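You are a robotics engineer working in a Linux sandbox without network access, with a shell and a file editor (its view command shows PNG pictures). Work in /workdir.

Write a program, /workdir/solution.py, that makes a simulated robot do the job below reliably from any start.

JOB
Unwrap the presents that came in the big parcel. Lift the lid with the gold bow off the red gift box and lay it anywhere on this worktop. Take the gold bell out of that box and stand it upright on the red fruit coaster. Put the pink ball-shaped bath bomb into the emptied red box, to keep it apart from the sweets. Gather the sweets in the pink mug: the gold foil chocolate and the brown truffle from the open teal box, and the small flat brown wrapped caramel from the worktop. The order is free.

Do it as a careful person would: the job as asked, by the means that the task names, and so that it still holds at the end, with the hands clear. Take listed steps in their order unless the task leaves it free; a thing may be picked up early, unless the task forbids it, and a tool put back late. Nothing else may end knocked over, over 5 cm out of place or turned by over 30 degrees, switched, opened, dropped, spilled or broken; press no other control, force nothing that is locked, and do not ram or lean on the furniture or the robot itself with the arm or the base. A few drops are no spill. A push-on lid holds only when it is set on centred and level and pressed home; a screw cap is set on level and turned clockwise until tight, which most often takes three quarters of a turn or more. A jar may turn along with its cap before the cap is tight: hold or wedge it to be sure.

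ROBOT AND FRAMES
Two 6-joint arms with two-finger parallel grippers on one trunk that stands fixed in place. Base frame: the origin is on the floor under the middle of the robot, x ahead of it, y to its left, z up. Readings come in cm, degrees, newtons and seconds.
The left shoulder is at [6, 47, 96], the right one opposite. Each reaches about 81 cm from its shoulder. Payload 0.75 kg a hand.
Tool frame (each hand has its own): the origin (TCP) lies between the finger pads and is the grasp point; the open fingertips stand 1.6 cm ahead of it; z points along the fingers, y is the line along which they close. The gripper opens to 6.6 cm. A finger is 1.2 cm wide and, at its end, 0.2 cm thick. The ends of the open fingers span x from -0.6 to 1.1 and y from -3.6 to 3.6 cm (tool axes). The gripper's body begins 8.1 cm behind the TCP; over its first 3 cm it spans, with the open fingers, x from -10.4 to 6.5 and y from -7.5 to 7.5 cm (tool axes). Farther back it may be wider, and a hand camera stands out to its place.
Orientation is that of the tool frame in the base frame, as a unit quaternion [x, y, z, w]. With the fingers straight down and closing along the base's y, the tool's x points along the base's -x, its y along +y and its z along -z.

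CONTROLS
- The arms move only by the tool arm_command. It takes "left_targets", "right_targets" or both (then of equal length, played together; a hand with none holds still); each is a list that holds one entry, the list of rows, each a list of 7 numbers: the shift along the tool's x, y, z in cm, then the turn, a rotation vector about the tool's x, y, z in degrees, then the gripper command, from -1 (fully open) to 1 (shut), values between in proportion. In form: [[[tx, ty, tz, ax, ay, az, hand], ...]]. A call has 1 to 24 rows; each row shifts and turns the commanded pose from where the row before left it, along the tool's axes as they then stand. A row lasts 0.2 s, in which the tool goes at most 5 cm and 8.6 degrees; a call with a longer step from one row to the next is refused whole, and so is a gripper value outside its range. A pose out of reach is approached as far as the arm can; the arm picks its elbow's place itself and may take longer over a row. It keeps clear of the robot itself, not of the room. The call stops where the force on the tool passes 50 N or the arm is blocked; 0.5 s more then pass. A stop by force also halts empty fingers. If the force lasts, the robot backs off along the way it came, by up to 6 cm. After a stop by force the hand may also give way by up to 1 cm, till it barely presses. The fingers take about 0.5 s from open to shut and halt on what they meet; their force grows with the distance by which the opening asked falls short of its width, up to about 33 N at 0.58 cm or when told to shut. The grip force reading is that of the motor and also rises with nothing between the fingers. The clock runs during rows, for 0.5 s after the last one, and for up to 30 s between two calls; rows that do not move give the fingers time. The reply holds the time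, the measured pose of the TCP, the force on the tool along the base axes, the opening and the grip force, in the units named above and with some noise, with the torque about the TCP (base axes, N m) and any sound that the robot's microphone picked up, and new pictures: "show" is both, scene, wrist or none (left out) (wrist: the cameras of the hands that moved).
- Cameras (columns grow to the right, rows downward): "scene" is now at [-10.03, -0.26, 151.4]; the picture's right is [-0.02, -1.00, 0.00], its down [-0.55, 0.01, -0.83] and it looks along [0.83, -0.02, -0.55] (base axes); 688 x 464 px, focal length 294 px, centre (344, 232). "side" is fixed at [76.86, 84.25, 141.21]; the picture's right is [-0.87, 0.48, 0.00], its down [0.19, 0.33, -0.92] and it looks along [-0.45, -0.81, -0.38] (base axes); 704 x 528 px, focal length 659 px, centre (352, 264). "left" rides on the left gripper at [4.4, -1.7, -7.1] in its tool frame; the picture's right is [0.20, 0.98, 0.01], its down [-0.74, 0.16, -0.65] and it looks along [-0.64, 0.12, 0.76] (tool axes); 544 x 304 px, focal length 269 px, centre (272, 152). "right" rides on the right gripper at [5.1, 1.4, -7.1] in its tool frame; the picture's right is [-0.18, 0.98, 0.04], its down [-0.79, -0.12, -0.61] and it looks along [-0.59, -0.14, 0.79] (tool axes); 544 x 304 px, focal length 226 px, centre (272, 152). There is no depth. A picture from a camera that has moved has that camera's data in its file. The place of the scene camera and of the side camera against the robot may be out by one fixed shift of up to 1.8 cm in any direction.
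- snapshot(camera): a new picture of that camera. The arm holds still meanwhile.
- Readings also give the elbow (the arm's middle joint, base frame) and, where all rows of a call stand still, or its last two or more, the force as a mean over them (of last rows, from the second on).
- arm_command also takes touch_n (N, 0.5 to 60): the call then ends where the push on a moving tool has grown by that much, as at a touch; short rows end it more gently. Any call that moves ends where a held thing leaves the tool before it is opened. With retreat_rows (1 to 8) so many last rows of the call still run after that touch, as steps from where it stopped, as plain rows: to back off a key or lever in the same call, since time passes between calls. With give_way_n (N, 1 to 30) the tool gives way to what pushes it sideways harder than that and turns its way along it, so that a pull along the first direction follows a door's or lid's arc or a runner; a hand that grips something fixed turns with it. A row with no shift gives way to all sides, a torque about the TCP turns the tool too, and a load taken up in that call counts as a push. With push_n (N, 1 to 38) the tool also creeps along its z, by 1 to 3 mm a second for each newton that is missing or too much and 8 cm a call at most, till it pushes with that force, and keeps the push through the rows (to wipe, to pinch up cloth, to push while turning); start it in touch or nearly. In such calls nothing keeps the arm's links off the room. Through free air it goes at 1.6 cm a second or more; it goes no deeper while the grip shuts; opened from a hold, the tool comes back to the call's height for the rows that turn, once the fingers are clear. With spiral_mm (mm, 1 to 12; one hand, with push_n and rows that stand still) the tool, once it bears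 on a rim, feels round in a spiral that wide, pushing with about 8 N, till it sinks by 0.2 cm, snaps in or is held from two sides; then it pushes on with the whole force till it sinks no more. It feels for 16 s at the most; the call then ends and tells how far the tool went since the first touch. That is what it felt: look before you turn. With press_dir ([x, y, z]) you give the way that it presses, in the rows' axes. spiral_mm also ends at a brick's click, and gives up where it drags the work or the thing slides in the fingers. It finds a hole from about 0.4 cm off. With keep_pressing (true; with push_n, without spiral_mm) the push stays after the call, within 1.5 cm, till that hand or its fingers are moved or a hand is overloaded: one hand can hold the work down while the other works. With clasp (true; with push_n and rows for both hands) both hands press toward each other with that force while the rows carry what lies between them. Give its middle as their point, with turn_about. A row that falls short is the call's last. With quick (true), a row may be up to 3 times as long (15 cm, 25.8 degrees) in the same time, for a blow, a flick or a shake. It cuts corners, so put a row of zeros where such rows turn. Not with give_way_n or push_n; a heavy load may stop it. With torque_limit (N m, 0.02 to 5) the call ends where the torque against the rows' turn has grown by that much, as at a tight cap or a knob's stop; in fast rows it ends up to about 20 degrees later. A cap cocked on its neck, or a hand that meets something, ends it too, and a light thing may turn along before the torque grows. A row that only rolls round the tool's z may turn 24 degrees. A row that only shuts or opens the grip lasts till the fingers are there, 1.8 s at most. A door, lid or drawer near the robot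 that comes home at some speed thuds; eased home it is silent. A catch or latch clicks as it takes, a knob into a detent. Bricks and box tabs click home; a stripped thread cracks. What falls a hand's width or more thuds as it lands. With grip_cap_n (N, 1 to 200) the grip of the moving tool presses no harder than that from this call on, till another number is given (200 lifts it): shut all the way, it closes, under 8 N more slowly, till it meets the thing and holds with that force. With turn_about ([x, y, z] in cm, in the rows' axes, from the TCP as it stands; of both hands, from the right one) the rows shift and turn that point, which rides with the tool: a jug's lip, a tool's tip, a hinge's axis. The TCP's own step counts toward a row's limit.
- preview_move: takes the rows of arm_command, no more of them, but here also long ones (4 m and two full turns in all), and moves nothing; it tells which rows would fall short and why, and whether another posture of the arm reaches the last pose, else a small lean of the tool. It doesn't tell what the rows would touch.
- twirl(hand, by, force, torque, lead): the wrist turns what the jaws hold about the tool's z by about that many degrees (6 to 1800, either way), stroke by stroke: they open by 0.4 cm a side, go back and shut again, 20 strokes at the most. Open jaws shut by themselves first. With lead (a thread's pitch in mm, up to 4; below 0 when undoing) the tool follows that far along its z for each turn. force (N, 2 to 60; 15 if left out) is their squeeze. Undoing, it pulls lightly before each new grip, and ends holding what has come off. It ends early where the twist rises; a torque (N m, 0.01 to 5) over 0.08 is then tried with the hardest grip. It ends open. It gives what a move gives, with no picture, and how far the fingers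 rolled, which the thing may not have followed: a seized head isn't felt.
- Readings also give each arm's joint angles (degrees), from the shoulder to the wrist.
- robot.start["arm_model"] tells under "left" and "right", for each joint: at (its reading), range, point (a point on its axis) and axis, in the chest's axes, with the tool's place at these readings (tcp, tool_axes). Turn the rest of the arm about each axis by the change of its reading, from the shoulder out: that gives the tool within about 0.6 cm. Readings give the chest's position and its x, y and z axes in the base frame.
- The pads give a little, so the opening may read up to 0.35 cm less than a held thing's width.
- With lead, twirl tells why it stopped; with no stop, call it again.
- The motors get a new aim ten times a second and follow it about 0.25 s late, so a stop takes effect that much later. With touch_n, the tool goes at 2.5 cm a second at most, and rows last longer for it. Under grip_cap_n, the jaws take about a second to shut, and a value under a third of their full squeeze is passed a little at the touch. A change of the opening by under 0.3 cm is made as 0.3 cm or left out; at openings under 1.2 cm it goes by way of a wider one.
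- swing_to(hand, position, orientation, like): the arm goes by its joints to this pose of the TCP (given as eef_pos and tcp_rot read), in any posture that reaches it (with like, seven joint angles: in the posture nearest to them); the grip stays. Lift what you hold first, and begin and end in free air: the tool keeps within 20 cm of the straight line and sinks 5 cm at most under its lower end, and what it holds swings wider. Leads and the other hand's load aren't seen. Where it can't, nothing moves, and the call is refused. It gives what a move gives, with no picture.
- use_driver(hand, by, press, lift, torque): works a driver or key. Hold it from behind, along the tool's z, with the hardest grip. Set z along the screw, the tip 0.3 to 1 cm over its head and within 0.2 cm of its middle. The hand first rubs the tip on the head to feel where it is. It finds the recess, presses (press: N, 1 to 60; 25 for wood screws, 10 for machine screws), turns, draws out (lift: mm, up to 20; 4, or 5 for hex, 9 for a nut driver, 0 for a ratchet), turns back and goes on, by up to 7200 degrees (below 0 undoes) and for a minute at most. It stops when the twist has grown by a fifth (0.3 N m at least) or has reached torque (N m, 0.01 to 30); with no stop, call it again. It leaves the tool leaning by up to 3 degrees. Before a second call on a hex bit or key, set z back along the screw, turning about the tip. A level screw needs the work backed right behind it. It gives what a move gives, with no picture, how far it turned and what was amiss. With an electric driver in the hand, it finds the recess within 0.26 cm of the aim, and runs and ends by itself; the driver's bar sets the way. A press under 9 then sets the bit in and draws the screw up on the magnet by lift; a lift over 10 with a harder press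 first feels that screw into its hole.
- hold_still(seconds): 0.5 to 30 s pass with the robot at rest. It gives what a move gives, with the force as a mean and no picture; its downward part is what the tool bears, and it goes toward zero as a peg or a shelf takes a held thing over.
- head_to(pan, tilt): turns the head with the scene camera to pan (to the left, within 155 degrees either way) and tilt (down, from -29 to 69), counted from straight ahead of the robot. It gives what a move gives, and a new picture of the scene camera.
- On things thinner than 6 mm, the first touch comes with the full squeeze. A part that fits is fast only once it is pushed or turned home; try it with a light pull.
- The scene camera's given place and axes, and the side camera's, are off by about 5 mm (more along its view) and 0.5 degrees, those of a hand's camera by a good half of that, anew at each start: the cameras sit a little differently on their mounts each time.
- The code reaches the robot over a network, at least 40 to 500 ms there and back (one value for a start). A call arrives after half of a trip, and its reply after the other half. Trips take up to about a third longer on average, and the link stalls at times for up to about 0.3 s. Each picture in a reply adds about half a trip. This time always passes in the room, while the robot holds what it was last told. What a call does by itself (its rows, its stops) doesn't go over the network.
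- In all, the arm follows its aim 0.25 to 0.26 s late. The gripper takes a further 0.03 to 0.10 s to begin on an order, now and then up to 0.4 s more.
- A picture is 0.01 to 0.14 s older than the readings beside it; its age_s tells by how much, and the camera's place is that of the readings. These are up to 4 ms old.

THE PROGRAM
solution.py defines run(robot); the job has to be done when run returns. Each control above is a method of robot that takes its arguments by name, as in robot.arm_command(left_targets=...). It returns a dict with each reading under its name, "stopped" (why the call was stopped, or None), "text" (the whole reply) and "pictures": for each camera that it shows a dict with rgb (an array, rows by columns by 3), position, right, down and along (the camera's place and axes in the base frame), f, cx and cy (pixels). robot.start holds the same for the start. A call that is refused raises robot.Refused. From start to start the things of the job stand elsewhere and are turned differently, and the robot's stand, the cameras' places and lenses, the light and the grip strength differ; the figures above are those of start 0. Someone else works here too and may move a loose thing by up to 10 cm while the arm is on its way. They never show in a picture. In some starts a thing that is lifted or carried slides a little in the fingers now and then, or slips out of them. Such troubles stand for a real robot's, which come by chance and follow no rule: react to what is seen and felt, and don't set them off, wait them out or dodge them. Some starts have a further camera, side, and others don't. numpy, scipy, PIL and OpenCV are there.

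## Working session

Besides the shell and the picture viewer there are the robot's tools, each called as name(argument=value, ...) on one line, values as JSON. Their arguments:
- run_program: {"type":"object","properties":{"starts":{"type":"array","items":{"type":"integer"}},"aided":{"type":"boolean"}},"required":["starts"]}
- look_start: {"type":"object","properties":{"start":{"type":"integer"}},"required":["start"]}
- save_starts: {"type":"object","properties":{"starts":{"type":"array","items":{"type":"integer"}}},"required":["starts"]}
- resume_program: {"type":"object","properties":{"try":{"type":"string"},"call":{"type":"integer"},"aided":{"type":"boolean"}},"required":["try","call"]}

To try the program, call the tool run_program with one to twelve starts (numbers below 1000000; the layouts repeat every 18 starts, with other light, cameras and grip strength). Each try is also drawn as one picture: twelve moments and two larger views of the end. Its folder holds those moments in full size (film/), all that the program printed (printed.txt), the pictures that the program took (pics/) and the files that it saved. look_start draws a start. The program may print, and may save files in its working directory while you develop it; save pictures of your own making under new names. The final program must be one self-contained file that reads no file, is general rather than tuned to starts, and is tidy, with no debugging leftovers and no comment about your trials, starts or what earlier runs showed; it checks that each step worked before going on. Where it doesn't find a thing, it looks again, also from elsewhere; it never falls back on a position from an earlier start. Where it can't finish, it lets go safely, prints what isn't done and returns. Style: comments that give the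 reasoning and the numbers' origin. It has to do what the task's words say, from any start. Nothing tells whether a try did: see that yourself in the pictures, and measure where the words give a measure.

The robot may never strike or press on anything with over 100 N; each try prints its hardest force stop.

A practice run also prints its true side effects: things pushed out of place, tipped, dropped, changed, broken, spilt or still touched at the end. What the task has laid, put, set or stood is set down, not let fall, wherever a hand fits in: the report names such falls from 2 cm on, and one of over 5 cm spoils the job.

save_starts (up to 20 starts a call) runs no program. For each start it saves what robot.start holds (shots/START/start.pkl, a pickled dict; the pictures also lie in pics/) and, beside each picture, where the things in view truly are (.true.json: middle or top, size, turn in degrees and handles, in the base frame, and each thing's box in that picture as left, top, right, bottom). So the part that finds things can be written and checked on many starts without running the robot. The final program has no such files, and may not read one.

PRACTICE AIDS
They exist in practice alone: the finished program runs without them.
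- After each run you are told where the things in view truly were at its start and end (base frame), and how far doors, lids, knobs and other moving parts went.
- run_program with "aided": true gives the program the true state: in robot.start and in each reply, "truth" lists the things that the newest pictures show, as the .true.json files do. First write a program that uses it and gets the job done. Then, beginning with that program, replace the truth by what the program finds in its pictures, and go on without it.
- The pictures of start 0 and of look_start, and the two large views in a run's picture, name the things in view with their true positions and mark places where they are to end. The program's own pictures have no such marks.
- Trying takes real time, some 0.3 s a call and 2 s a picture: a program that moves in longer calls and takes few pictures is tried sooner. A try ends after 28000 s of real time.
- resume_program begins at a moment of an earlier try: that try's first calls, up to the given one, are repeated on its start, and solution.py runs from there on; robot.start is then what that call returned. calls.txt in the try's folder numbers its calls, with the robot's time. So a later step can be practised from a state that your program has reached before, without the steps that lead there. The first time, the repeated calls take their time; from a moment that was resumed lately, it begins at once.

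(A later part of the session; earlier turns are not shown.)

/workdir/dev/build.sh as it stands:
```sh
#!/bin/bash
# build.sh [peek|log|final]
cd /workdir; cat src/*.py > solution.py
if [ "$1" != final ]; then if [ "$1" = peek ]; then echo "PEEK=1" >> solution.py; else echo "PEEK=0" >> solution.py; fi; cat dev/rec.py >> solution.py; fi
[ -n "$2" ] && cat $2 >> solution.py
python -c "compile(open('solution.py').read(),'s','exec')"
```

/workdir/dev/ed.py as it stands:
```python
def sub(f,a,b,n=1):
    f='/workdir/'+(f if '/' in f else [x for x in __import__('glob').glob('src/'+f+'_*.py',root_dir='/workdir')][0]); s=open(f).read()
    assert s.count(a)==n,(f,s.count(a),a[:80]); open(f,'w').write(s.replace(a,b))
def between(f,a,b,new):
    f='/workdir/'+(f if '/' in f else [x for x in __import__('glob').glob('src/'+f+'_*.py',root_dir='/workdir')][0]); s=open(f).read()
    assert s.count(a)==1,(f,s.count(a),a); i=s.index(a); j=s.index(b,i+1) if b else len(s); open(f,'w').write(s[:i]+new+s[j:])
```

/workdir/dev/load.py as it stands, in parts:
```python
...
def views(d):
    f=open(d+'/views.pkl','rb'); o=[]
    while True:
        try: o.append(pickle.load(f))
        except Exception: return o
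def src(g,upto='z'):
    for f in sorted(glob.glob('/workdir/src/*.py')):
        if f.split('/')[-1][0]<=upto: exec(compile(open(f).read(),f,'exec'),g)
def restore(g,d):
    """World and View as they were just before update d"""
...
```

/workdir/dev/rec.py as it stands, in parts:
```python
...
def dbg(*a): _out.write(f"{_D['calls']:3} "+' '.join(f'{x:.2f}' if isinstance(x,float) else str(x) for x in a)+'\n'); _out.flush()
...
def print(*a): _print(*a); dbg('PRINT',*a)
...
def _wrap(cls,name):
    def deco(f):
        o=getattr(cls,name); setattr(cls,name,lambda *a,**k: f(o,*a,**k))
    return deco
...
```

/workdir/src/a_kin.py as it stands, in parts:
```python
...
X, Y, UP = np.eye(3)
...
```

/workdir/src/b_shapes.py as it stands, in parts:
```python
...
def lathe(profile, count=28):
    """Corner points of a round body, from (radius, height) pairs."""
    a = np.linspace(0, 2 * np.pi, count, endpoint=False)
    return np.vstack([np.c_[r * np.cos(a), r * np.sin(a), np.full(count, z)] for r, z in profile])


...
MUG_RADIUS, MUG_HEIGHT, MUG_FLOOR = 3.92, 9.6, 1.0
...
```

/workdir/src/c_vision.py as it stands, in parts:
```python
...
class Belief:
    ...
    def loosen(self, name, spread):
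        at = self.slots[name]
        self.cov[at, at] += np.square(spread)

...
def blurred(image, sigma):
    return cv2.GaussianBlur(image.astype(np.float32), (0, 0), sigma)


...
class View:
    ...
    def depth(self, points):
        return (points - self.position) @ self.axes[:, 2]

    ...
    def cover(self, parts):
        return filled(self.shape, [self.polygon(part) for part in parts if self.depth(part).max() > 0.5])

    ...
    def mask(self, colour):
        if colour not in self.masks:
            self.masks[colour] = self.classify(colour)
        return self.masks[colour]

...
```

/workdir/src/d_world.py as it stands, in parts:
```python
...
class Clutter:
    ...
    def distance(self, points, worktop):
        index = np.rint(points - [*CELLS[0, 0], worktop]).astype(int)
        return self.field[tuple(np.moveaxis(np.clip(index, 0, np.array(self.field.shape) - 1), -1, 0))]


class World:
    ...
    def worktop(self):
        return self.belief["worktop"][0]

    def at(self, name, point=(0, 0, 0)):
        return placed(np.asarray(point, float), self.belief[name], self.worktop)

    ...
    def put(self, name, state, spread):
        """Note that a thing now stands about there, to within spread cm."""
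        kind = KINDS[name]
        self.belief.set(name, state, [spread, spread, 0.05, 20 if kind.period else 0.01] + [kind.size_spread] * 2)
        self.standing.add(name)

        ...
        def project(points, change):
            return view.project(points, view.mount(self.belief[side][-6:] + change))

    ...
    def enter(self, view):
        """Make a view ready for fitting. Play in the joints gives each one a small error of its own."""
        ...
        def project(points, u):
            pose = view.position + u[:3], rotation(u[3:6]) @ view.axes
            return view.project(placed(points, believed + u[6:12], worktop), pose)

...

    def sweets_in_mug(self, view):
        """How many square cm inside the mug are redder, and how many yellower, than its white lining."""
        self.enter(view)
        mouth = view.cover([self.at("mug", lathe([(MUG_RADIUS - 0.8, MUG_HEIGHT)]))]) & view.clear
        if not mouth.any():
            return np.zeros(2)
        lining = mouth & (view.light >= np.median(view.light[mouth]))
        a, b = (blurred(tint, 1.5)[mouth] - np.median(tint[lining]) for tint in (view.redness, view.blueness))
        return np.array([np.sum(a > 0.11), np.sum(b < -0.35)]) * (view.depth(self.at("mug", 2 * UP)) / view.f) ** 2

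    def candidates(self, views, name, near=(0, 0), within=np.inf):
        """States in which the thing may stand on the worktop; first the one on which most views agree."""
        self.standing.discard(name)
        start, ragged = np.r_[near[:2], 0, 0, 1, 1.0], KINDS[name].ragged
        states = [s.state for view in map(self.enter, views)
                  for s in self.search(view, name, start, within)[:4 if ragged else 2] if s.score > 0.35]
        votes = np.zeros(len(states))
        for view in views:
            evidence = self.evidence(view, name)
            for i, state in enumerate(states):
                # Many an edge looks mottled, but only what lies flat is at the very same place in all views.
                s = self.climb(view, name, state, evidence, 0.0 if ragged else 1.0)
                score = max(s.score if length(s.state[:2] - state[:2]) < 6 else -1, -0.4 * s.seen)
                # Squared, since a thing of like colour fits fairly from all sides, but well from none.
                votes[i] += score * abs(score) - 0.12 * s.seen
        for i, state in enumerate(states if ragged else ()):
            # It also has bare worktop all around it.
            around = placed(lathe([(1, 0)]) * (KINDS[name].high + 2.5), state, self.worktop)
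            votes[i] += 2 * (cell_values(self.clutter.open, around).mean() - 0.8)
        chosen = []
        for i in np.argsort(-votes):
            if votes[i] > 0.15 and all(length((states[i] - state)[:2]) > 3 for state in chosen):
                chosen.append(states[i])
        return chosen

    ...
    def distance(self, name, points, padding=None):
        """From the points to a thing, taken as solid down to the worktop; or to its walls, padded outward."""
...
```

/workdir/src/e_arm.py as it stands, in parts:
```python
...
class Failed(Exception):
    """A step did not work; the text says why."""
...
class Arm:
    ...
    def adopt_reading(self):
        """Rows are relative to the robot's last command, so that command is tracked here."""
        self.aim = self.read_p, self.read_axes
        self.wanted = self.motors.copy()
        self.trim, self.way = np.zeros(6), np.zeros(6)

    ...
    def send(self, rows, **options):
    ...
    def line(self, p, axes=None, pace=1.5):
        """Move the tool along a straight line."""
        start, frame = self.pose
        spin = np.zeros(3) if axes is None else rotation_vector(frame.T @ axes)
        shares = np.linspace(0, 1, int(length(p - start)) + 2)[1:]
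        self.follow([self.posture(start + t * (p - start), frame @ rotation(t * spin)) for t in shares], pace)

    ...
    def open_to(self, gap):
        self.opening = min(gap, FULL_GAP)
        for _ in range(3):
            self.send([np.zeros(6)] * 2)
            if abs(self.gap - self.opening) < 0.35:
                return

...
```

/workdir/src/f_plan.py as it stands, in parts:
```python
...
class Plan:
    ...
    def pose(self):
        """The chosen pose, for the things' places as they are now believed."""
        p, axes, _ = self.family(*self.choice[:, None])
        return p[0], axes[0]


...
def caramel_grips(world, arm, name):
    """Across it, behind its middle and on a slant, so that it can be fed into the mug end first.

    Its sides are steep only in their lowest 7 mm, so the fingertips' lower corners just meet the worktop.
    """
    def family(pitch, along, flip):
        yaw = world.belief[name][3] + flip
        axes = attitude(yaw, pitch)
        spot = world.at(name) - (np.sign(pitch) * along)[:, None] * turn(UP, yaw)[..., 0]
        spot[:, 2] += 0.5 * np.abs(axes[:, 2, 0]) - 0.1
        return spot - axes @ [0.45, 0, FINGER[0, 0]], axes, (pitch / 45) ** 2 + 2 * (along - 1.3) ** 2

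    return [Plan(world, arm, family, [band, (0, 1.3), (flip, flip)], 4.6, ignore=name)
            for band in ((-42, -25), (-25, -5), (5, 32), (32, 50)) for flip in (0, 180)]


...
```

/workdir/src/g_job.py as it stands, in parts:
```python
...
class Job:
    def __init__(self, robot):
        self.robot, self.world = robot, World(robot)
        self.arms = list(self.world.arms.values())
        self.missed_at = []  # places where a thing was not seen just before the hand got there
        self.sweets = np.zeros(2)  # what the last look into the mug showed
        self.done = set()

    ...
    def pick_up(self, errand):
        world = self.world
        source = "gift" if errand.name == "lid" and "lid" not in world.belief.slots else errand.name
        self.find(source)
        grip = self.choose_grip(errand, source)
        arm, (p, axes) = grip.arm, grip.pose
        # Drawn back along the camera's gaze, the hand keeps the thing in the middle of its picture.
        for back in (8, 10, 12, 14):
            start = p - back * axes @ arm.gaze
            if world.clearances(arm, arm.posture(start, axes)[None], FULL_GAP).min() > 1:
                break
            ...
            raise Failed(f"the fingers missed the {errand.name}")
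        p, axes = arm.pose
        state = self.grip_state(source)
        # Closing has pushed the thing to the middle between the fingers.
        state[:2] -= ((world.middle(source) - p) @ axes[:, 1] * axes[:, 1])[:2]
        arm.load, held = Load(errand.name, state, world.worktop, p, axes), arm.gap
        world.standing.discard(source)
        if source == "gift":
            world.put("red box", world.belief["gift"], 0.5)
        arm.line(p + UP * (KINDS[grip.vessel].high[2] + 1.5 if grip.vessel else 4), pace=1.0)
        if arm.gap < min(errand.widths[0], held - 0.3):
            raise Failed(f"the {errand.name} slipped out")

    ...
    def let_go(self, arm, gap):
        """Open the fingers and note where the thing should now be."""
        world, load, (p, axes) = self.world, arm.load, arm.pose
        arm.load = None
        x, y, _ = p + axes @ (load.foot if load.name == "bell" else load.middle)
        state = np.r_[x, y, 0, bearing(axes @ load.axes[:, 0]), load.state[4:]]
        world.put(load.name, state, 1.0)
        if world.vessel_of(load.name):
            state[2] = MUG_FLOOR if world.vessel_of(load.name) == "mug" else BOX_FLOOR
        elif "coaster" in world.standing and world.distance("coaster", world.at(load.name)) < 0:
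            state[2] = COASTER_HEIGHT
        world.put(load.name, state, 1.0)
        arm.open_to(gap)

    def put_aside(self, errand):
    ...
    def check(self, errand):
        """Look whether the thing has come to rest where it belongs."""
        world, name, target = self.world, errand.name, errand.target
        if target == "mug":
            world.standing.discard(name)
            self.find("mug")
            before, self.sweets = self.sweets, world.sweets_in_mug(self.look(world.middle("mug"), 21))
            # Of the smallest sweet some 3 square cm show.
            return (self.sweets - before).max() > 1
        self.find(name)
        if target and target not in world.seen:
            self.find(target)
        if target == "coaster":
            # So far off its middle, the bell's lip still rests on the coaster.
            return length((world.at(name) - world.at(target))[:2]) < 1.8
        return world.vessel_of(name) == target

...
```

View /tmp/m.png

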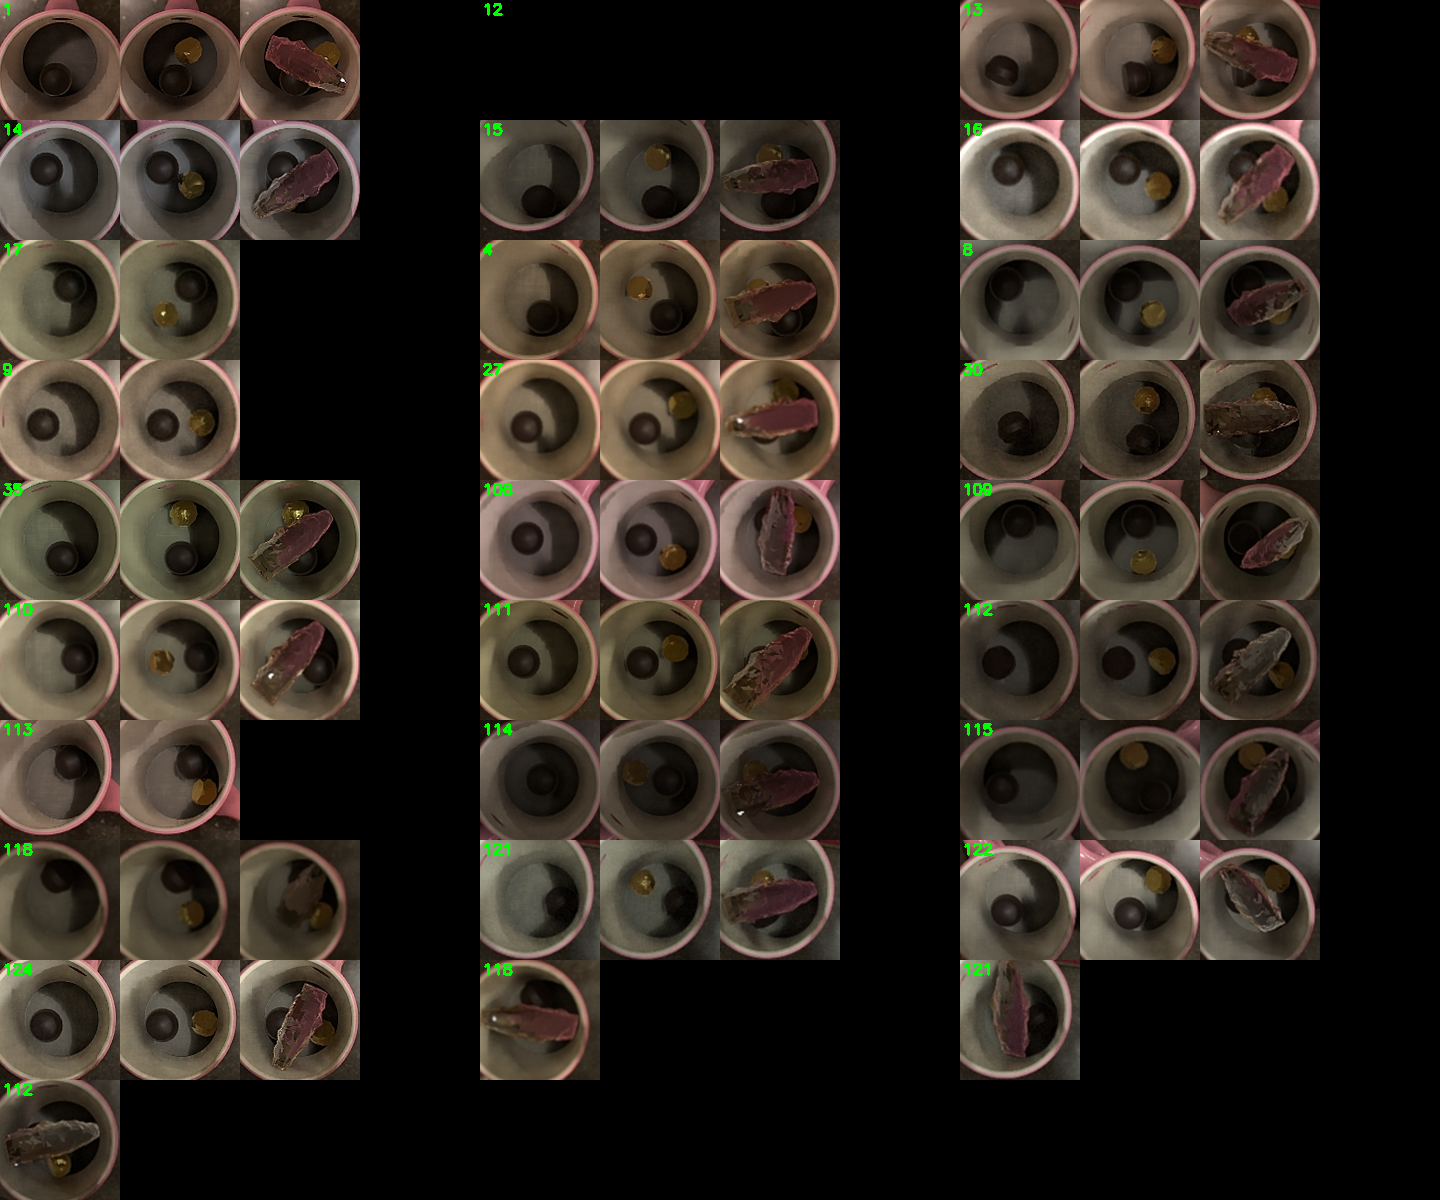

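```bash
cd /workdir && cat src/c_vision.py; cat dev/load.py
```

```text
# ------------------------------------------------------------------------------ estimation, vision

class Belief:
    """A Gaussian over named groups of unknowns."""

    def __init__(self):
        self.mean, self.cov, self.slots = np.zeros(0), np.zeros((0, 0)), {}

    def __getitem__(self, name):
        return self.mean[self.slots[name]]

    def set(self, name, mean, spread):
        """Add a group, or start it afresh."""
        if name not in self.slots:
            self.slots[name] = len(self.mean) + np.arange(len(mean))
            self.mean, self.cov = np.pad(self.mean, (0, len(mean))), np.pad(self.cov, (0, len(mean)))
        at = self.slots[name]
        self.mean[at] = mean
        self.cov[at, :] = self.cov[:, at] = 0
        self.loosen(name, spread)

    def loosen(self, name, spread):
        at = self.slots[name]
        self.cov[at, at] += np.square(spread)

    def saved(self):
        return self.mean.copy(), self.cov.copy()

    def restore(self, saved):
        self.mean, self.cov = (part.copy() for part in saved)

    def spread(self, name):
        return np.sqrt(np.diag(self.cov)[self.slots[name]])

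    def pick(self, name):
        return np.eye(len(self.mean))[self.slots[name]]

    def condition(self, h, change, cov):
        """Take in that the quantities h @ mean have changed by so much and now have this covariance."""
        prior = h @ self.cov @ h.T
        gain = np.linalg.solve(prior, h @ self.cov).T
        self.mean = self.mean + gain @ change
        self.cov = self.cov - gain @ (prior - cov) @ gain.T
        self.cov = (self.cov + self.cov.T) / 2


def robust_fit(residuals, u, prior_info, noise, cutoff):
    """Gauss-Newton from u, with a prior about zero and Cauchy weights. Gives u and its covariance."""
    for _ in range(4):
        r = residuals(u)
        jacobian = np.stack([(residuals(u + 1e-3 * step) - r) / 1e-3 for step in np.eye(len(u))], 1)
        weights = 1 / (1 + (r / cutoff) ** 2) / noise ** 2
        cov = np.linalg.inv(prior_info + jacobian.T @ (jacobian * weights[:, None]))
        u = u - cov @ (prior_info @ u + jacobian.T @ (weights * r))
    return u, cov


def sample(image, uv):
    """The image at the pixels uv (any leading shape); 0 outside it."""
    flat = uv.reshape(-1, 2).astype(np.float32)
    rows = np.pad(flat, ((0, 256 - len(flat) % 256), (0, 0))).reshape(-1, 256, 2)
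    values = cv2.remap(image.astype(np.float32, copy=False), rows, None, cv2.INTER_LINEAR)
    return values.reshape(-1, *image.shape[2:])[:len(flat)].reshape(uv.shape[:-1] + image.shape[2:])


def blurred(image, sigma):
    return cv2.GaussianBlur(image.astype(np.float32), (0, 0), sigma)


def disc(radius):
    return cv2.getStructuringElement(cv2.MORPH_ELLIPSE, (2 * int(radius) + 1,) * 2)


def grown(mask, radius):
    return cv2.dilate(mask.astype(np.uint8), disc(radius)) > 0


def closed(mask, radius):
    return cv2.morphologyEx(mask.astype(np.uint8), cv2.MORPH_CLOSE, disc(radius)) > 0


def plugged(mask, area):
    """The mask without its holes of up to that many pixels."""
    holes = ndimage.label(~mask)[0]
    return mask | (np.bincount(holes.ravel()) < area)[holes]


def filled(shape, polygons, origin=(0, 0)):
    mask = np.zeros(shape, np.uint8)
    for polygon in polygons:
        cv2.fillConvexPoly(mask, np.round((polygon - origin) * 4).astype(np.int32), 1, shift=2)
    return mask > 0


def hull(uv):
    return cv2.convexHull(uv.astype(np.float32), returnPoints=False)[:, 0]


def outline_points(parts, project):
    """Points of the parts that lie on their common outline, their pixels and the outward normals."""
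    pixels = [project(part) for part in parts]
    rings = [hull(uv) for uv in pixels]
    points, normals = [], []
    for k, (part, uv, ring) in enumerate(zip(parts, pixels, rings)):
        after = np.roll(ring, -1)
        sides = uv[after] - uv[ring]
        marks = np.r_[0, np.cumsum(length(sides))]
        at = np.interp(np.arange(0.5, 96) / 96 * marks[-1], marks, np.arange(len(marks)))
        i, t = at.astype(int), (at % 1)[:, None]
        normal = sides[i, ::-1] * [1, -1] / length(sides[i])[:, None]
        normal *= np.sign(np.sum(normal * (uv[ring[i]] - uv.mean(0)), 1))[:, None]
        point = part[ring[i]] * (1 - t) + part[after[i]] * t
        others = [pixels[j][rings[j]].astype(np.float32) for j in range(len(parts)) if j != k]
        outer = [all(cv2.pointPolygonTest(other, tuple(map(float, p)), False) < 0 for other in others)
                 for p in project(point)]
        points.append(point[outer])
        normals.append(normal[outer])
    points = np.vstack(points)
    return points, project(points), np.vstack(normals)


class View:
    """One picture, with what is needed to tell where its camera truly was."""

    def __init__(self, camera, picture, belief, arms):
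        self.camera, self.belief, self.f = camera, belief, picture["f"]
        self.rgb = np.ascontiguousarray(picture["rgb"])
        self.shape = self.rgb.shape[:2]
        self.centre = np.array([picture["cx"], picture["cy"]]) - 0.5
        u, _, vt = np.linalg.svd(np.stack([picture["right"], picture["down"], picture["along"]], 1))
        self.given = np.array(picture["position"], float), u @ vt
        self.postures = {side: (arm.motors, arm.gap, arm.load) for side, arm in arms.items()}
        if camera in arms:
            arm = arms[camera]
            self.given = arm.read_axes.T @ (self.given[0] - arm.read_p), arm.read_axes.T @ self.given[1]
        self.smooth = blurred(self.rgb, 0.8)
        self.masks = {}
        self.glimpses = {}  # where things seem to be that were sought here
        self.refresh()

    def mount(self, calibration):
        """The camera's place and axes on what carries it."""
        return self.given[0] + calibration[-6:-3], self.given[1] @ rotation(calibration[-3:])

    def pose_for(self, calibration):
        position, axes = self.mount(calibration)
        if self.camera in self.postures:
            q = self.postures[self.camera][0]
            p, tool, _ = forward(self.camera, q + joint_error(self.camera, q, calibration))
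            position, axes = p + tool @ position, tool @ axes
        wobble = self.belief["wobble"]
        return position + wobble[:3], rotation(wobble[3:]) @ axes

    def refresh(self):
        self.position, self.axes = self.pose_for(self.belief[self.camera])

    def pose_jacobian(self):
        """How the camera's shift and turn depend on all the unknowns."""
        calibration = self.belief[self.camera]
        poses = [self.pose_for(calibration + 0.01 * step) for step in np.eye(len(calibration))]
        shifts = np.array([p - self.position for p, _ in poses])
        turns = rotation_vector(np.array([axes @ self.axes.T for _, axes in poses]))
        return np.hstack([shifts, turns]).T / 0.01 @ self.belief.pick(self.camera) + self.belief.pick("wobble")

    def depth(self, points):
        return (points - self.position) @ self.axes[:, 2]

    def project(self, points, pose=None):
        position, axes = pose or (self.position, self.axes)
        d = (points - position) @ axes
        return np.clip(d[..., :2] / np.maximum(d[..., 2:], 0.2) * self.f + self.centre, -2e4, 2e4)

    def clearest_gaze(self):
        """The line of sight, in a hand's own frame, that passes farthest from its fingers and load."""
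        room = ndimage.distance_transform_edt(np.pad(~self.robot_cover(), 1))
        row, column = np.unravel_index(room.argmax(), room.shape)
        ray = self.given[1] @ np.r_[[column, row] - self.centre, self.f]
        return ray / length(ray)

    def polygon(self, points):
        """The outline of a convex part, cut off just before the lens."""
        d = self.depth(points) - 0.4
        if d.min() < 0:
            a, b = grid(np.flatnonzero(d > 0), np.flatnonzero(d < 0))
            cuts = points[a] + (points[b] - points[a]) * (d[a] / (d[a] - d[b]))[:, None]
            points = np.vstack([points[d > 0], cuts])
        uv = self.project(points)
        return uv[hull(uv)]

    def cover(self, parts):
        return filled(self.shape, [self.polygon(part) for part in parts if self.depth(part).max() > 0.5])

    def robot_cover(self):
        """The pixels that the robot's own arms and their loads hide."""
        parts = []
        for side, (q, gap, load) in self.postures.items():
            p, tool, elbow = forward(side, q + joint_error(side, q, self.belief[side]))
            parts += [p + part @ tool.T for part in hand_parts(gap) + (load.parts if load else [])]
            if side != self.camera:
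                joint = square(7.0, -3.5, 3.5)
                parts += [np.vstack([joint + elbow, joint + end]) for end in (SHOULDER[side], p - HAND * tool[:, 2])]
        return grown(self.cover(parts), 4)

    def balance(self, cast):
        """Colours as log ratios to the worktop's, which takes out the light and the camera's cast."""
        logs = np.log(self.smooth + 3) - cast
        self.redness, self.blueness = logs[..., 0] - logs[..., 1], logs[..., 2] - logs[..., 1]
        self.light = logs.mean(2)

    def mask(self, colour):
        if colour not in self.masks:
            self.masks[colour] = self.classify(colour)
        return self.masks[colour]

    def classify(self, colour):
        """The bounds lie midway between the clusters that these goods form in such log ratios."""
        a, b = self.redness, self.blueness
        if colour == "red":
            return closed((a > 0.45) & (b < 0.62 * a), 1)
        if colour == "gold":
            return (b < -0.22) & (a < 0.35) & (self.light > 0.2)
        if colour == "red with gold":
            return closed(self.mask("red") | self.mask("gold") & closed(self.mask("red"), 14), 2)
        if colour == "green or blue":
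            return (a < -0.05) & (np.hypot(a, b) > 0.2)
        if colour == "teal":
            return plugged((a < -0.28) & (b > -0.35) & (b < 0.5), 6000)
        if colour == "foil":
            # It mirrors the teal box as green, but never shows blue.
            behind = np.median(b[self.mask("teal")]) if self.mask("teal").any() else 0.1
            return grown(plugged(closed(blurred(b, 1) < min(-0.15, behind - 0.24), 3), 600), 1)
        if colour in ("cocoa", "cocoa on teal"):
            least = 0.1 if colour == "cocoa" else -0.27
            return grown(plugged(blurred(a, 1.5) > least, 600), 2)
        if colour == "pink":
            return (a > 0.15) & (a < 0.75) & (b > a - 0.75) & (a + b > 0.22)
        if colour == "rosy":
            return a + b > 0.1
        if colour == "pale":
            return (b > 0.04) & np.where(self.light > 0.65, a < 0.45, (a + b > 0.17) & (a < 0.3) & (self.light > -0.2))
        if colour == "pale on red":
            return plugged(closed((blurred(b - a, 2) > 0.08) & (self.light > 0), 4), 600)
        if colour == "colourful":
            return closed(np.hypot(a, b) > 0.33, 2)
        if colour == "brass or wood":
            return plugged((a > 0.05) & (a < 0.65) & (b < -0.06) & (a - b > 0.26), 400)
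        if colour == "brownish":
            return a - b > 0.15
        if colour == "dull":
            return (np.hypot(a, b) < 0.65) & (self.light < 0.75)
        if colour == "bare":
            return self.bare()
        return self.mottled()

    def bare(self):
        """Even patches that are largely of the worktop's colour, which takes in its shadows and glare."""
        light = blurred(self.light, 1)
        tint = np.hypot(blurred(self.redness, 2), blurred(self.blueness, 2))
        edges = np.hypot(*np.gradient(light)) > 0.07
        patches = ndimage.label(~grown(self.mask("mottled") | edges, 1) & self.clear & (tint < 0.4))[0].ravel()
        sizes = np.bincount(patches)
        typical = np.bincount(patches, ((tint < 0.17) & (np.abs(light + 0.1) < 0.55)).ravel())
        good = (typical > 0.25 * sizes) & (sizes > 150)
        return closed((good[patches] & (patches > 0)).reshape(self.shape), 2)

    def mottled(self):
        """Where light and tint vary within 4 cm far more than on the worktop, as on crumpled foil."""
        scale = np.clip(self.f / (self.position[2] - self.belief["worktop"][0]), 4, 22)
        values = np.dstack([60 * self.light, 150 * self.redness, 150 * self.blueness])
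        values = np.clip(128 + values, 0, 255).astype(np.uint8)
        level = cv2.medianBlur(values, 2 * int(1.9 * scale) + 1)
        # The camera's own grain counts for more in the dark.
        grain = cv2.absdiff(values, level) * np.exp(0.5 * np.clip((level[..., :1] - 128.0) / 60, -2, 0.7))
        plain = self.clear & (np.hypot(self.redness, self.blueness) < 0.2) & (np.abs(self.light) < 0.7)
        grain /= 0.5 + (np.median(blurred(grain, 0.2 * scale)[plain], 0) if plain.sum() > 500 else 2.5)
        busy = np.minimum(grain[..., 0], 3) + np.minimum(length(grain[..., 1:]) / 1.5, 3)
        busy = plugged(closed(blurred(busy, 0.2 * scale) > 3.3, 0.4 * scale), 6 * scale ** 2)
        return ~grown(~busy, 0.2 * scale + 0.5) | (np.hypot(self.redness, self.blueness) > 0.5)

    def mask_edges(self, mask, uv, normals, reach):
        """How far along each normal the mask ends; nan where it does not."""
        t = np.arange(-reach - 1.5, reach + 1.6, 0.5)
        inside = sample(mask, uv[:, None] + t[:, None] * normals[:, None]) > 0.5
        ends = inside[:, 3:-3] & ~inside[:, 4:-2] & inside[:, :-6] & ~inside[:, 6:]
        t = t[3:-3] + 0.25
        return np.where(ends.any(1), t[np.where(ends, np.abs(t), np.inf).argmin(1)], np.nan)

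    def contrast_edges(self, uv, normals):
        """How far along each normal the colour changes fastest, close by; nan where it is even."""
        t = np.arange(-3.5, 3.6, 0.25)
        colours = sample(self.smooth, uv[:, None] + t[:, None] * normals[:, None])
        change, t = length(colours[:, 4:] - colours[:, :-4]), t[2:-2]
        crest = np.maximum(change - 0.8 * change.max(1, keepdims=True), 0) + 1e-9
        clear = (change.max(1) > 3) & (np.abs(t[change.argmax(1)]) < 2.6)
        return np.where(clear, crest @ t / crest.sum(1), np.nan)


class Sighting:
    """How well a thing in a given state explains the pixels of its colour in a view."""

    def __init__(self, view, kind, state, worktop, evidence):
        self.state, self.score, self.fill, self.seen = state, -1.0, 0.0, 0.0
        parts = [placed(part, state, worktop) for part in kind.parts]
        if min(view.depth(part).min() for part in parts) < 2:
            return
        polygons = [view.polygon(part) for part in parts]
        corners = np.vstack(polygons)
        area = cv2.contourArea(corners[hull(corners)].astype(np.float32))
        rim = int(np.clip(0.1 * np.sqrt(area), 2, 8))
        x0, y0 = np.clip(corners.min(0) - rim - 2, 0, view.shape[::-1]).astype(int)
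        x1, y1 = np.clip(corners.max(0) + rim + 3, 0, view.shape[::-1]).astype(int)
        if x1 <= x0 or y1 <= y0:
            return
        mask, known = (pixels[y0:y1, x0:x1] for pixels in evidence)
        body = filled(mask.shape, polygons, (x0, y0))
        self.seen = min(np.count_nonzero(body & known) / area, 1)
        if kind.hollow is not None:
            mouth = view.polygon(placed(kind.hollow, state, worktop))
            body &= ~filled(mask.shape, [mouth], (x0, y0))
            area = max(area - cv2.contourArea(mouth.astype(np.float32)), 0.1 * area)
        # Strong colours bleed by a pixel or two.
        near, far = (cv2.dilate(body.astype(np.uint8), np.ones((2 * r + 1,) * 2, np.uint8)) for r in (1, rim + 1))
        around = far > near
        shown, hits = np.count_nonzero(body & known), np.count_nonzero(body & known & mask)
        self.fill, spill = hits / max(shown, 1), np.count_nonzero(around & known & mask)
        self.score = (1.6 * hits - 0.6 * shown - (0.18 if kind.ragged else 0.27) * np.sqrt(area) / rim * spill) / area
        for part, colour, least in kind.marks:
            spot = filled(mask.shape, [view.polygon(placed(part, state, worktop))], (x0, y0)) & known
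            share = np.count_nonzero(spot & view.mask(colour)[y0:y1, x0:x1]) / max(spot.sum(), 1)
            self.score -= 0.8 * max(1 - share / least, 0) * self.seen * spot.any()
import pickle,glob,sys
def views(d):
    f=open(d+'/views.pkl','rb'); o=[]
    while True:
        try: o.append(pickle.load(f))
        except Exception: return o
def src(g,upto='z'):
    for f in sorted(glob.glob('/workdir/src/*.py')):
        if f.split('/')[-1][0]<=upto: exec(compile(open(f).read(),f,'exec'),g)
def restore(g,d):
    """World and View as they were just before update d"""
    import types,copy,numpy as np
    W=g['World'].__new__(g['World']); W.belief=g['Belief'](); W.belief.__dict__.update(copy.deepcopy(d['belief']))
    W.standing=set(d['standing']); W.casts=d['casts']; W.clutter=g['Clutter'](); W.clutter.set_heights(d['heights'].astype(int)); W.clutter.free=W.clutter.open=d['free']; W.rejected=[]; W.glimpses={}
    W.arms={}
    v=g['View'].__new__(g['View']); v.__dict__.update(d['view']); v.belief=W.belief; v.postures={}
    for s,(q,gap,l) in d['postures'].items():
        if l: L=g['Load'].__new__(g['Load']); L.__dict__.update(l); l=L
        v.postures[s]=(q,gap,l); a=g['Arm'].__new__(g['Arm']); a.side,a.belief,a.motors,a.gap,a.load,a.lens=s,W.belief,q,gap,l,d['lens'][s]; W.arms[s]=a
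    v.smooth=g['blurred'](v.rgb,0.8); v.wobble=np.zeros(6); v.masks={}; v.glimpses={}; v.refresh(); v.T=d['T']; W.enter(v)
    return W,v
```

```bash
cd /workdir && cat > /tmp/mg.py <<'E'
import sys; sys.path.insert(0,'/workdir/dev')
from load import *
import os
src(globals())
if not os.path.exists('/tmp/inmug.pkl'):
    O=[]
    for r in sorted(sum([glob.glob('/workdir/runs/'+a) for a in ('015*','018*','019*','020*','023*','024*','025*')],[])):
        O.append((r[-12:],[d for d in views(r) if d['tag']=='inmug']))
    pickle.dump(O,open('/tmp/inmug.pkl','wb'))
O=pickle.load(open('/tmp/inmug.pkl','rb'))
np.set_printoptions(precision=1,suppress=True,linewidth=200)
rows=[]
for r,ds in O:
    out=[];row=[]
    for d in ds:
        W,v=restore(globals(),d)
        mouth=v.cover([W.at("mug", lathe([(MUG_RADIUS - 0.8, MUG_HEIGHT)]))]) & v.clear
        k=v.f/v.depth(W.at('mug',2*UP))
        floor=v.cover([W.at("mug", lathe([(MUG_RADIUS-0.2, 2.0)]))])
        wall=mouth&~floor
        l=blurred(v.light,1.2); gy,gx=np.gradient(l)
        c=v.project(W.at('mug',5*UP)); yy,xx=np.mgrid[:v.shape[0],:v.shape[1]]; dx,dy=xx-c[0],yy-c[1]; rr=np.hypot(dx,dy)+1e-6
        tg=np.abs(gx*dy-gy*dx)/rr*k
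        m=v.mask('mottled')
        out.append(np.array([(m&mouth).sum(),(m&wall).sum(),((tg>0.35)&wall).sum(),((tg>0.25)&wall).sum()])/k**2)
        p=W.at('mug',3*UP); uv=v.project(p); s=100/(10*v.f/v.depth(p))
        im=v.rgb[...,::-1].copy(); im[(tg>0.35)&wall]=(0,255,0); im[~wall]//=2
        row.append(cv2.warpAffine(im,np.array([[s,0,50-s*uv[0]],[0,s,50-s*uv[1]]]),(100,100)))
    print(r,*out)
    if row: rows.append(np.hstack((row+[np.zeros((100,100,3),np.uint8)]*3)[:3]))
rows+=[rows[0]*0]*(-len(rows)%4)
cv2.imwrite('/tmp/m.png',np.vstack([np.hstack(rows[i:i+4]) for i in range(0,len(rows),4)]))
E
python /tmp/mg.py
```

```text
s/015_start0
/015_start10
/015_start11
s/015_start2
s/015_start3
s/015_start5
s/015_start6
s/015_start7
s/018_start1 [34.   5.5  1.3  3.2] [39.5  5.6  1.5  3.4] [53.7 12.1  3.6  5.5]
/018_start12
/018_start13 [35.4  3.1  0.   0.6] [28.9  2.3  0.3  1.1] [61.1 18.8  2.7  5.1]
/018_start14 [34.5  0.3  0.6  1.3] [40.9  2.   0.6  1.8] [52.9 12.   3.1  4.9]
/018_start15 [21.4  0.7  0.2  2.1] [31.6  4.5  0.9  3.6] [46.6  9.1  2.4  4.8]
/018_start16 [29.4  0.8  0.   0.1] [28.9  1.3  0.1  0.6] [41.1  3.8  2.2  3.6]
/018_start17 [21.3  0.   0.   0.3] [30.8  0.9  0.   0.2]
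s/018_start4 [21.2  0.4  0.6  1.3] [30.8  0.9  0.8  1.8] [68.7 24.1  2.7  4.5]
s/018_start8 [28.8  2.9  0.2  1.1] [43.2  3.2  0.3  1.2] [49.2  7.2  0.9  2.6]
s/018_start9 [31.4  0.1  0.1  0.4] [32.7  0.3  0.1  0.4]
/019_start27 [34.2  0.5  0.1  0.3] [35.   0.5  0.1  0.3] [51.   9.3  2.4  3.3]
/019_start30 [21.2  1.8  0.1  1. ] [29.3  2.7  0.6  1.4] [47.1 10.1  5.   7.4]
/019_start35 [25.6  1.2  0.2  1.5] [28.4  1.9  0.8  2.2] [53.6 13.1  3.2  5.5]
020_start108 [39.   3.4  0.1  0.6] [44.3  3.4  0.   0.5] [47.9  7.3  1.9  3. ]
020_start109 [28.8  3.6  0.5  1.3] [42.9  3.3  0.7  1.2] [47.8  6.4  1.1  2.5]
020_start110 [26.3  2.3  0.2  0.9] [38.2  2.7  0.4  0.8] [56.2 15.1  2.3  3.8]
020_start111 [38.4  3.   0.2  1. ] [40.3  2.9  0.1  1.4] [52.4 12.7  4.2  6.4]
020_start112 [27.2  0.9  0.2  0.7] [36.3  0.7  0.1  0.8] [58.  15.1  4.2  6.1]
020_start113 [21.2  3.1  0.9  2.7] [23.9  3.9  1.4  3.2]
020_start114 [32.7  3.6  0.2  0.5] [42.3  3.5  0.2  0.9] [61.1 18.   3.4  5.3]
020_start115 [31.2  4.1  0.8  2.1] [29.3  5.5  0.8  2. ] [55.7 15.1  3.8  5.2]
020_start118 [21.2  2.6  0.7  2.2] [23.9  2.8  0.8  2.3] [32.8  3.8  0.2  1.7]
020_start121 [18.5  0.2  0.   0.2] [28.4  1.6  0.2  1.1] [53.2 12.2  3.4  6.3]
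020_start122 [28.   1.9  0.3  1.2] [24.2  0.7  0.1  2. ] [41.4  6.9  1.7  3.6]
020_start124 [26.6  2.3  0.2  1. ] [38.6  2.9  0.3  1. ] [54.1 11.2  2.4  4.3]
023_start118 [49.2 14.   4.3  6.6]
024_start121 [47.3  9.3  3.7  5.9]
025_start112 [59.7 16.5  3.5  5.3]
```

```bash
cd /workdir && grep -n "STOPPED\|ERRAND\|PRINT" runs/015_start5/out.txt | cut -c1-150; grep -c "left the tool" runs/0*/out.txt | grep -v ":0"; cat dev/ed.py dev/resume.sh; sed -n 1,40p runs/025_start112/out.txt | cut -c1-200
```

```text
9: 27 ERRAND truffle
28: 66 ERRAND foil chocolate
47:103 ERRAND caramel
66:139 ERRAND lid
79:164 STOPPED stopped in row 10 (right hand): the held thing left the tool; the commanded pose is now the measured one
81:164 PRINT lid: stopped in row 10 (right hand): the held thing left the tool; the commanded pose is now the measured one
101:205 ERRAND bell
121:246 ERRAND bath bomb
runs/015_start10/out.txt:2
runs/015_start5/out.txt:2
runs/018_start4/out.txt:2
runs/018_start9/out.txt:2
runs/019_start35/out.txt:2
runs/020_start112/out.txt:2
runs/020_start113/out.txt:2
runs/020_start118/out.txt:2
runs/020_start121/out.txt:2
runs/020_start124/out.txt:2
runs/021_start118/out.txt:2
runs/024_start121/out.txt:2
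runs/025_start112/out.txt:2
def sub(f,a,b,n=1):
    f='/workdir/'+(f if '/' in f else [x for x in __import__('glob').glob('src/'+f+'_*.py',root_dir='/workdir')][0]); s=open(f).read()
    assert s.count(a)==n,(f,s.count(a),a[:80]); open(f,'w').write(s.replace(a,b))
def between(f,a,b,new):
    f='/workdir/'+(f if '/' in f else [x for x in __import__('glob').glob('src/'+f+'_*.py',root_dir='/workdir')][0]); s=open(f).read()
    assert s.count(a)==1,(f,s.count(a),a); i=s.index(a); j=s.index(b,i+1) if b else len(s); open(f,'w').write(s[:i]+new+s[j:])
#!/bin/bash
cd /workdir; dev/build.sh ${2:-peek} $3; echo "STATE='$(base64 -w0 $1)'" >> solution.py; ls -la solution.py
104 ERRAND caramel
105 view31 s all: GIFT0 TEAL0 MUG0 COAS0 BATH0 CARA0 
107 view32 l mug: MUG0 COAS0 
109 view33 l cara: CARA0 
109 PLAN caramel_grips left [-25.    1.3   0. ] cost 0.51 p [34.6 43.7 92.7] q [  5   4 115 -17  80 -37] 
111 view34 l cara: CARA0 
115   approach True (-1,-1,0)(0,0,1) off [1.32 1.39 4.01]
116 view35 l cara: CARA0 
118   approach True (-1,1,0)(1,-1,1) off [0.52 0.68 1.73]
119 view36 l cara: CARA0 
122   approach True (-1,0,-1)(0,0,-1)(-1,-1,-4) off [0.13 0.13 0.42]
124   shut 4.64 6.40
125 view37 shut
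127   shut 4.60 4.80
128 view38 shut
130   shut 4.56 4.50
131 view39 shut
133   shut 3.98 3.90
134 view40 shut
136   shut 2.57 6.60
137 view41 shut
138 STOPPED stopped in row 8 (left hand): the held thing left the tool; the commanded pose is now the measured one
138 PRINT caramel: stopped in row 8 (left hand): the held thing left the tool; the commanded pose is now the measured one
140   shut 0.00 9.30
141 view42 shut
142 view43 letgo
143   let go 0.00 1.99
145 view44 s all: GIFT0 TEAL0 MUG0 COAS0 BATH0 CARA0 
148 view45 l mug: MUG0 COAS0 
150 view46 l cara: CARA0 
150 PLAN caramel_grips left [-25.    1.3 180. ] cost 0.56 p [32.2 40.4 92.8] q [-32 -15 136  30  56  88] 
152 view47 l cara: CARA0 
156   approach True (0,-1,0)(0,1,1) off [-1.38 -1.45  4.02]
157 view48 l cara: CARA0 
159   approach True (0,0,0)(0,-1,-2) off [-0.57 -0.48  1.97]
160 view49 l cara: CARA0 
163   approach True (0,0,-1)(0,0,0)(1,1,-3) off [-0.11 -0.12  0.32]
165   shut 4.52 5.70
166 view50 shut
168   shut 4.52 5.80
```

```bash
cd /workdir && PYTHONPATH=dev python - <<'E'
from ed import *
between('d','    def sweets_in_mug','    def candidates','''    def sweets_in_mug(self, view):
        """The square cm in the mug that are redder and that are yellower than its lining, and that hide its wall."""
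        self.enter(view)
        mouth = view.cover([self.at("mug", lathe([(MUG_RADIUS - 0.8, MUG_HEIGHT)]))]) & view.clear
        if not mouth.any():
            return np.zeros(3)
        lining = mouth & (view.light >= np.median(view.light[mouth]))
        a, b = (blurred(tint, 1.5)[mouth] - np.median(tint[lining]) for tint in (view.redness, view.blueness))
        # The caramel may mirror the lining's own colour, but it leans high up on the smooth wall.
        wall = mouth & ~view.cover([self.at("mug", lathe([(MUG_RADIUS - 0.2, 2.0)]))])
        areas = np.array([np.sum(a > 0.11), np.sum(b < -0.35), np.sum(wall & view.mask("mottled"))])
        return areas * (view.depth(self.at("mug", 2 * UP)) / view.f) ** 2

''')
sub('g','self.sweets = np.zeros(2)','self.sweets = np.zeros(3)')
sub('g','''            # Of the smallest sweet some 3 square cm show.
            return (self.sweets - before).max() > 1
''','''            # Of the smallest sweet some 3 square cm show. Mottling is the less sure sign.
            return np.maximum(self.sweets - before, 0) @ [1, 1, 0.5] > 2
''')
sub('f','0.5 * np.abs(axes[:, 2, 0]) - 0.1','0.5 * np.abs(axes[:, 2, 0]) + 0.2')
sub('f',"so the fingertips' lower corners just meet the worktop.","so the fingertips' lower corners all but meet the worktop.")
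E
grep -n "STOPPED" runs/0{15,18,19,20}*/out.txt | cut -c1-90; sed -n 66,101p runs/015_start5/out.txt | cut -c1-170; ls runs/015_start5 | grep -v "^v"
```

```text
runs/015_start10/out.txt:60:120 STOPPED stopped in row 7 (left hand): the held thing left 
runs/015_start5/out.txt:79:164 STOPPED stopped in row 10 (right hand): the held thing left
runs/018_start4/out.txt:68:131 STOPPED stopped in row 11 (left hand): the held thing left 
runs/018_start9/out.txt:44: 90 STOPPED stopped in row 11 (left hand): the held thing left 
runs/019_start35/out.txt:41: 86 STOPPED stopped in row 9 (left hand): the held thing left 
runs/020_start112/out.txt:61:126 STOPPED stopped in row 8 (left hand): the held thing left
runs/020_start113/out.txt:71:150 STOPPED stopped in row 22 (left hand): the held thing lef
runs/020_start118/out.txt:61:122 STOPPED stopped in row 7 (left hand): the held thing left
runs/020_start121/out.txt:61:124 STOPPED stopped in row 7 (left hand): the held thing left
runs/020_start124/out.txt:64:127 STOPPED stopped in row 11 (left hand): the held thing lef
139 ERRAND lid
140 view53 s all: GIFT0 TEAL0 MUG0 COAS0 BATH0 
145 view54 r gift: GIFT0 TEAL0 mug- COAS2 gift[-0.44 -0.52  0.12]
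145 PLAN lid_grips right [ 0.3 -0.   0.5] cost 0.06 p [ 43.8 -21.8 103.8] q [ 34  19  68   0  92 -56] 
147 view55 r gift: GIFT0 TEAL0 MUG0 gift[-0.38 -0.52  0.13]
151   approach True (0,-1,1)(0,-1,-1) off [0.05 0.05 4.56]
152 view56 r gift: GIFT0 TEAL0 mug-,- gift[-0.38 -0.52  0.15]
154   approach True (0,-1,1)(0,1,0) off [-0.04 -0.11  2.02]
155 view57 r gift: GIFT0 TEAL0 mug- gift[-0.37 -0.51  0.15]
158   approach True (1,0,-1)(-1,0,-2)(0,0,2) off [ 0.04 -0.03 -0.23]
160   shut 1.57 16.60
161 view58 shut
162 PLAN onto_worktop right [ 37.8 -41.4 -98.1] cost 2.73 p [ 37.8 -41.8  95.9] q [  9  -4 114   0  70 101] 
164 STOPPED stopped in row 10 (right hand): the held thing left the tool; the commanded pose is now the measured one
164 SOUND heard: thud
164 PRINT lid: stopped in row 10 (right hand): the held thing left the tool; the commanded pose is now the measured one
165 view59 letgo
166   let go 0.00 2.00
167 view60 s all: RED 0 LID6 TEAL0 MUG0 COAS0 BATH0 
170 view61 r lid: red - LID1 BATH0 lid[-0.55 -0.46  0.16]
170 PLAN lid_grips right [-4.1 -0.   0.9] cost 0.62 p [ 40.8 -37.4  96.1] q [ 18   3 105  -4  71 -89] 
172 view62 r lid: RED 1 LID0 lid[-0.56 -0.38  0.12]
176   approach True (1,0,-1)(0,-1,0) off [-0.06  0.37  4.52]
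177 view63 r lid: RED 0 LID0 lid[-0.54 -0.43  0.11]
179   approach True (-1,1,0)(0,-1,-1) off [-0.09  0.19  2.05]
180 view64 r lid: lid- 
183   approach True (0,0,0)(0,-1,0)(0,0,0) off [ 0.03 -0.05 -0.01]
185   shut 1.57 16.90
186 view65 shut
187 PLAN onto_worktop right [ 38.1 -40.8  76.6] cost 2.70 p [ 38.  -41.3  95.9] q [  8  -4 114   4  68 103] 
193   approach True (1,-2,2)(0,0,-1) off [-0.02  0.02  1.19]
198   touch_down True (-1,1,0)(0,1,0)(-1,1,0)(-1,1,-3)(-1,1,-6) off [ 0.14 -0.08  0.24]
199 view66 letgo
200   let go 1.55 3.53
205 view67 r lid: RED 0 LID0 BATH0 lid[-0.62 -0.54  0.09]
205 ERRAND bell
calls.txt
film
film.png
fric.txt
out.txt
pics
printed.txt
shed1.jpg
shed2.jpg
solution.py
state_103_cara.pkl
state_139_lid.pkl
state_205_bell.pkl
state_246_bath.pkl
state_27_truf.pkl
state_66_foil.pkl
```

```bash
cd /workdir && PYTHONPATH=dev python - <<'E'
from ed import *
sub('g','''source = "gift" if errand.name == "lid" and "lid" not in world.belief.slots else errand.name''','''source = "gift" if errand.name == "lid" and "red box" not in world.standing else errand.name''')
sub('g','''            world.put("red box", world.belief["gift"], 0.5)
''','''            world.put("red box", world.belief["gift"] * [1, 1, 0, 1, 1, 1], 0.5)
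''')
sub('g','''        world.put(load.name, state, 1.0)
        arm.open_to(gap)
''','''        world.put(load.name, state, 1.0)
        if load.name == "lid" and world.distance("red box", world.at("lid")) < 0:
            # It has fallen back on its box: into its seat, or up to 2 cm higher onto the rim.
            world.standing -= {"lid", "red box"}
            world.put("gift", state + np.eye(6)[2], 1.0)
            world.belief.loosen("gift", np.eye(6)[2])
        arm.open_to(gap)
''')
E
cat > dev/slip.py <<'E'

# ---- development only: emulated slips. SLIP={name:(nth follow with the load, fraction)}
_SC={}
@_wrap(Arm,'follow')
def _(o,a,path,*x,**k):
    n=a.load and a.load.name
    if n in SLIP:
        _SC[n]=_SC.get(n,0)+1
        if _SC[n]==SLIP[n][0]:
            path=np.atleast_2d(path); o(a,path[:max(1,int(len(path)*SLIP[n][1]))],*x,**k)
            p,ax=a.pose; dbg('EMULATED SLIP',n,p+ax@a.load.foot-_D['W'].worktop*UP)
            a.open_to(a.gap+1.2); a.line(a.pose[0]+2*UP); a.opening=0; a.send([np.zeros(6)]*3); a.adopt_reading(); raise Failed('emulated slip')
    o(a,path,*x,**k)
E
cat > dev/slipres.sh <<'E'
#!/bin/bash
# slipres.sh state "SLIP dict" ["leave tuple"]
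cd /workdir; cp dev/slip.py /tmp/extra.py; echo "SLIP=$2; _D['leave']=${3:-()}" >> /tmp/extra.py; dev/resume.sh $1 log /tmp/extra.py
E
chmod +x dev/slipres.sh; ls runs/020_start10[89]/state* runs/020_start11[01]/state*; dev/slipres.sh runs/020_start108/state_*_lid.pkl "{'lid':(1,0.9),'bell':(1,0.8),'bath bomb':(1,1.0)}"
```

```text
runs/020_start108/state_105_cara.pkl
runs/020_start108/state_144_lid.pkl
runs/020_start108/state_182_bell.pkl
runs/020_start108/state_221_bath.pkl
runs/020_start108/state_28_truf.pkl
runs/020_start108/state_66_foil.pkl
runs/020_start109/state_104_cara.pkl
runs/020_start109/state_143_lid.pkl
runs/020_start109/state_179_bell.pkl
runs/020_start109/state_220_bath.pkl
runs/020_start109/state_28_truf.pkl
runs/020_start109/state_66_foil.pkl
runs/020_start110/state_102_cara.pkl
runs/020_start110/state_142_lid.pkl
runs/020_start110/state_174_bell.pkl
runs/020_start110/state_226_bath.pkl
runs/020_start110/state_28_truf.pkl
runs/020_start110/state_65_foil.pkl
runs/020_start111/state_103_cara.pkl
runs/020_start111/state_142_lid.pkl
runs/020_start111/state_176_bell.pkl
runs/020_start111/state_212_bath.pkl
runs/020_start111/state_28_truf.pkl
runs/020_start111/state_66_foil.pkl
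-rw-r--r-- 1 agent agent 630324 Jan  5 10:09 solution.py
```

resume_program(try="020_start108", call=144)

```text
start 108: the program ran to its end; ended at 613 s after 203 calls; force stops 0; side effects: none; picture: runs/026_start108/film.png
truly, at the start (base frame, cm): box lid middle [45.7, -4.2, 101.0], turned -82.0 degrees; fruit coaster middle [62.4, 4.2, 91.6], turned 60.0 degrees; wrapped caramel middle [44.5, 35.5, 92.3], turned 161.0 degrees; mug middle [55.1, 23.5, 96.1], turned -103.0 degrees; chocolate truffle middle [44.4, 10.8, 92.9], turned -76.0 degrees; bath bomb middle [43.9, -38.2, 94.4], turned 148.0 degrees; gift box middle [45.7, -4.2, 96.2], turned -82.0 degrees; bag of sugar middle [36.9, -62.0, 98.4], turned -180.0 degrees; front packing tape middle [56.7, -24.9, 99.9], turned -90.0 degrees; mug middle [61.4, 38.8, 96.3], turned -110.0 degrees; wooden star middle [41.7, -75.6, 92.2], turned -90.0 degrees; gift box middle [43.8, 12.7, 94.5], turned -76.0 degrees
truly, at the end (base frame, cm): box lid middle [41.3, -21.9, 93.5], turned -101.0 degrees; bell ornament middle [62.5, 4.2, 95.9], turned -45.0 degrees; fruit coaster middle [62.4, 4.2, 91.6], turned 60.0 degrees; wrapped caramel middle [55.9, 25.5, 95.4], turned -156.0 degrees; mug middle [55.1, 23.5, 96.1], turned -103.0 degrees; chocolate truffle middle [57.1, 24.3, 93.2], turned -78.0 degrees; bath bomb middle [45.3, -3.2, 94.8], turned -14.0 degrees; gift box middle [45.6, -4.0, 96.2], turned -82.0 degrees; bag of sugar middle [36.9, -62.0, 98.4], turned -180.0 degrees; front packing tape middle [56.7, -24.9, 99.9], turned -90.0 degrees; mug middle [61.4, 38.8, 96.3], turned -110.0 degrees; wooden star middle [41.7, -75.6, 92.2], turned -90.0 degrees
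truly, parts that move: top kitchen chest drawer slides from 0 (shut) to 585 (open) mm: 0 at the start, 0 to 0 on the way, 0 at the end; second kitchen chest drawer slides from 0 (shut) to 585 (open) mm: 0 at the start, 0 to 0 on the way, 0 at the end
lid: emulated slip
bell: emulated slip
bath bomb: emulated slip
```

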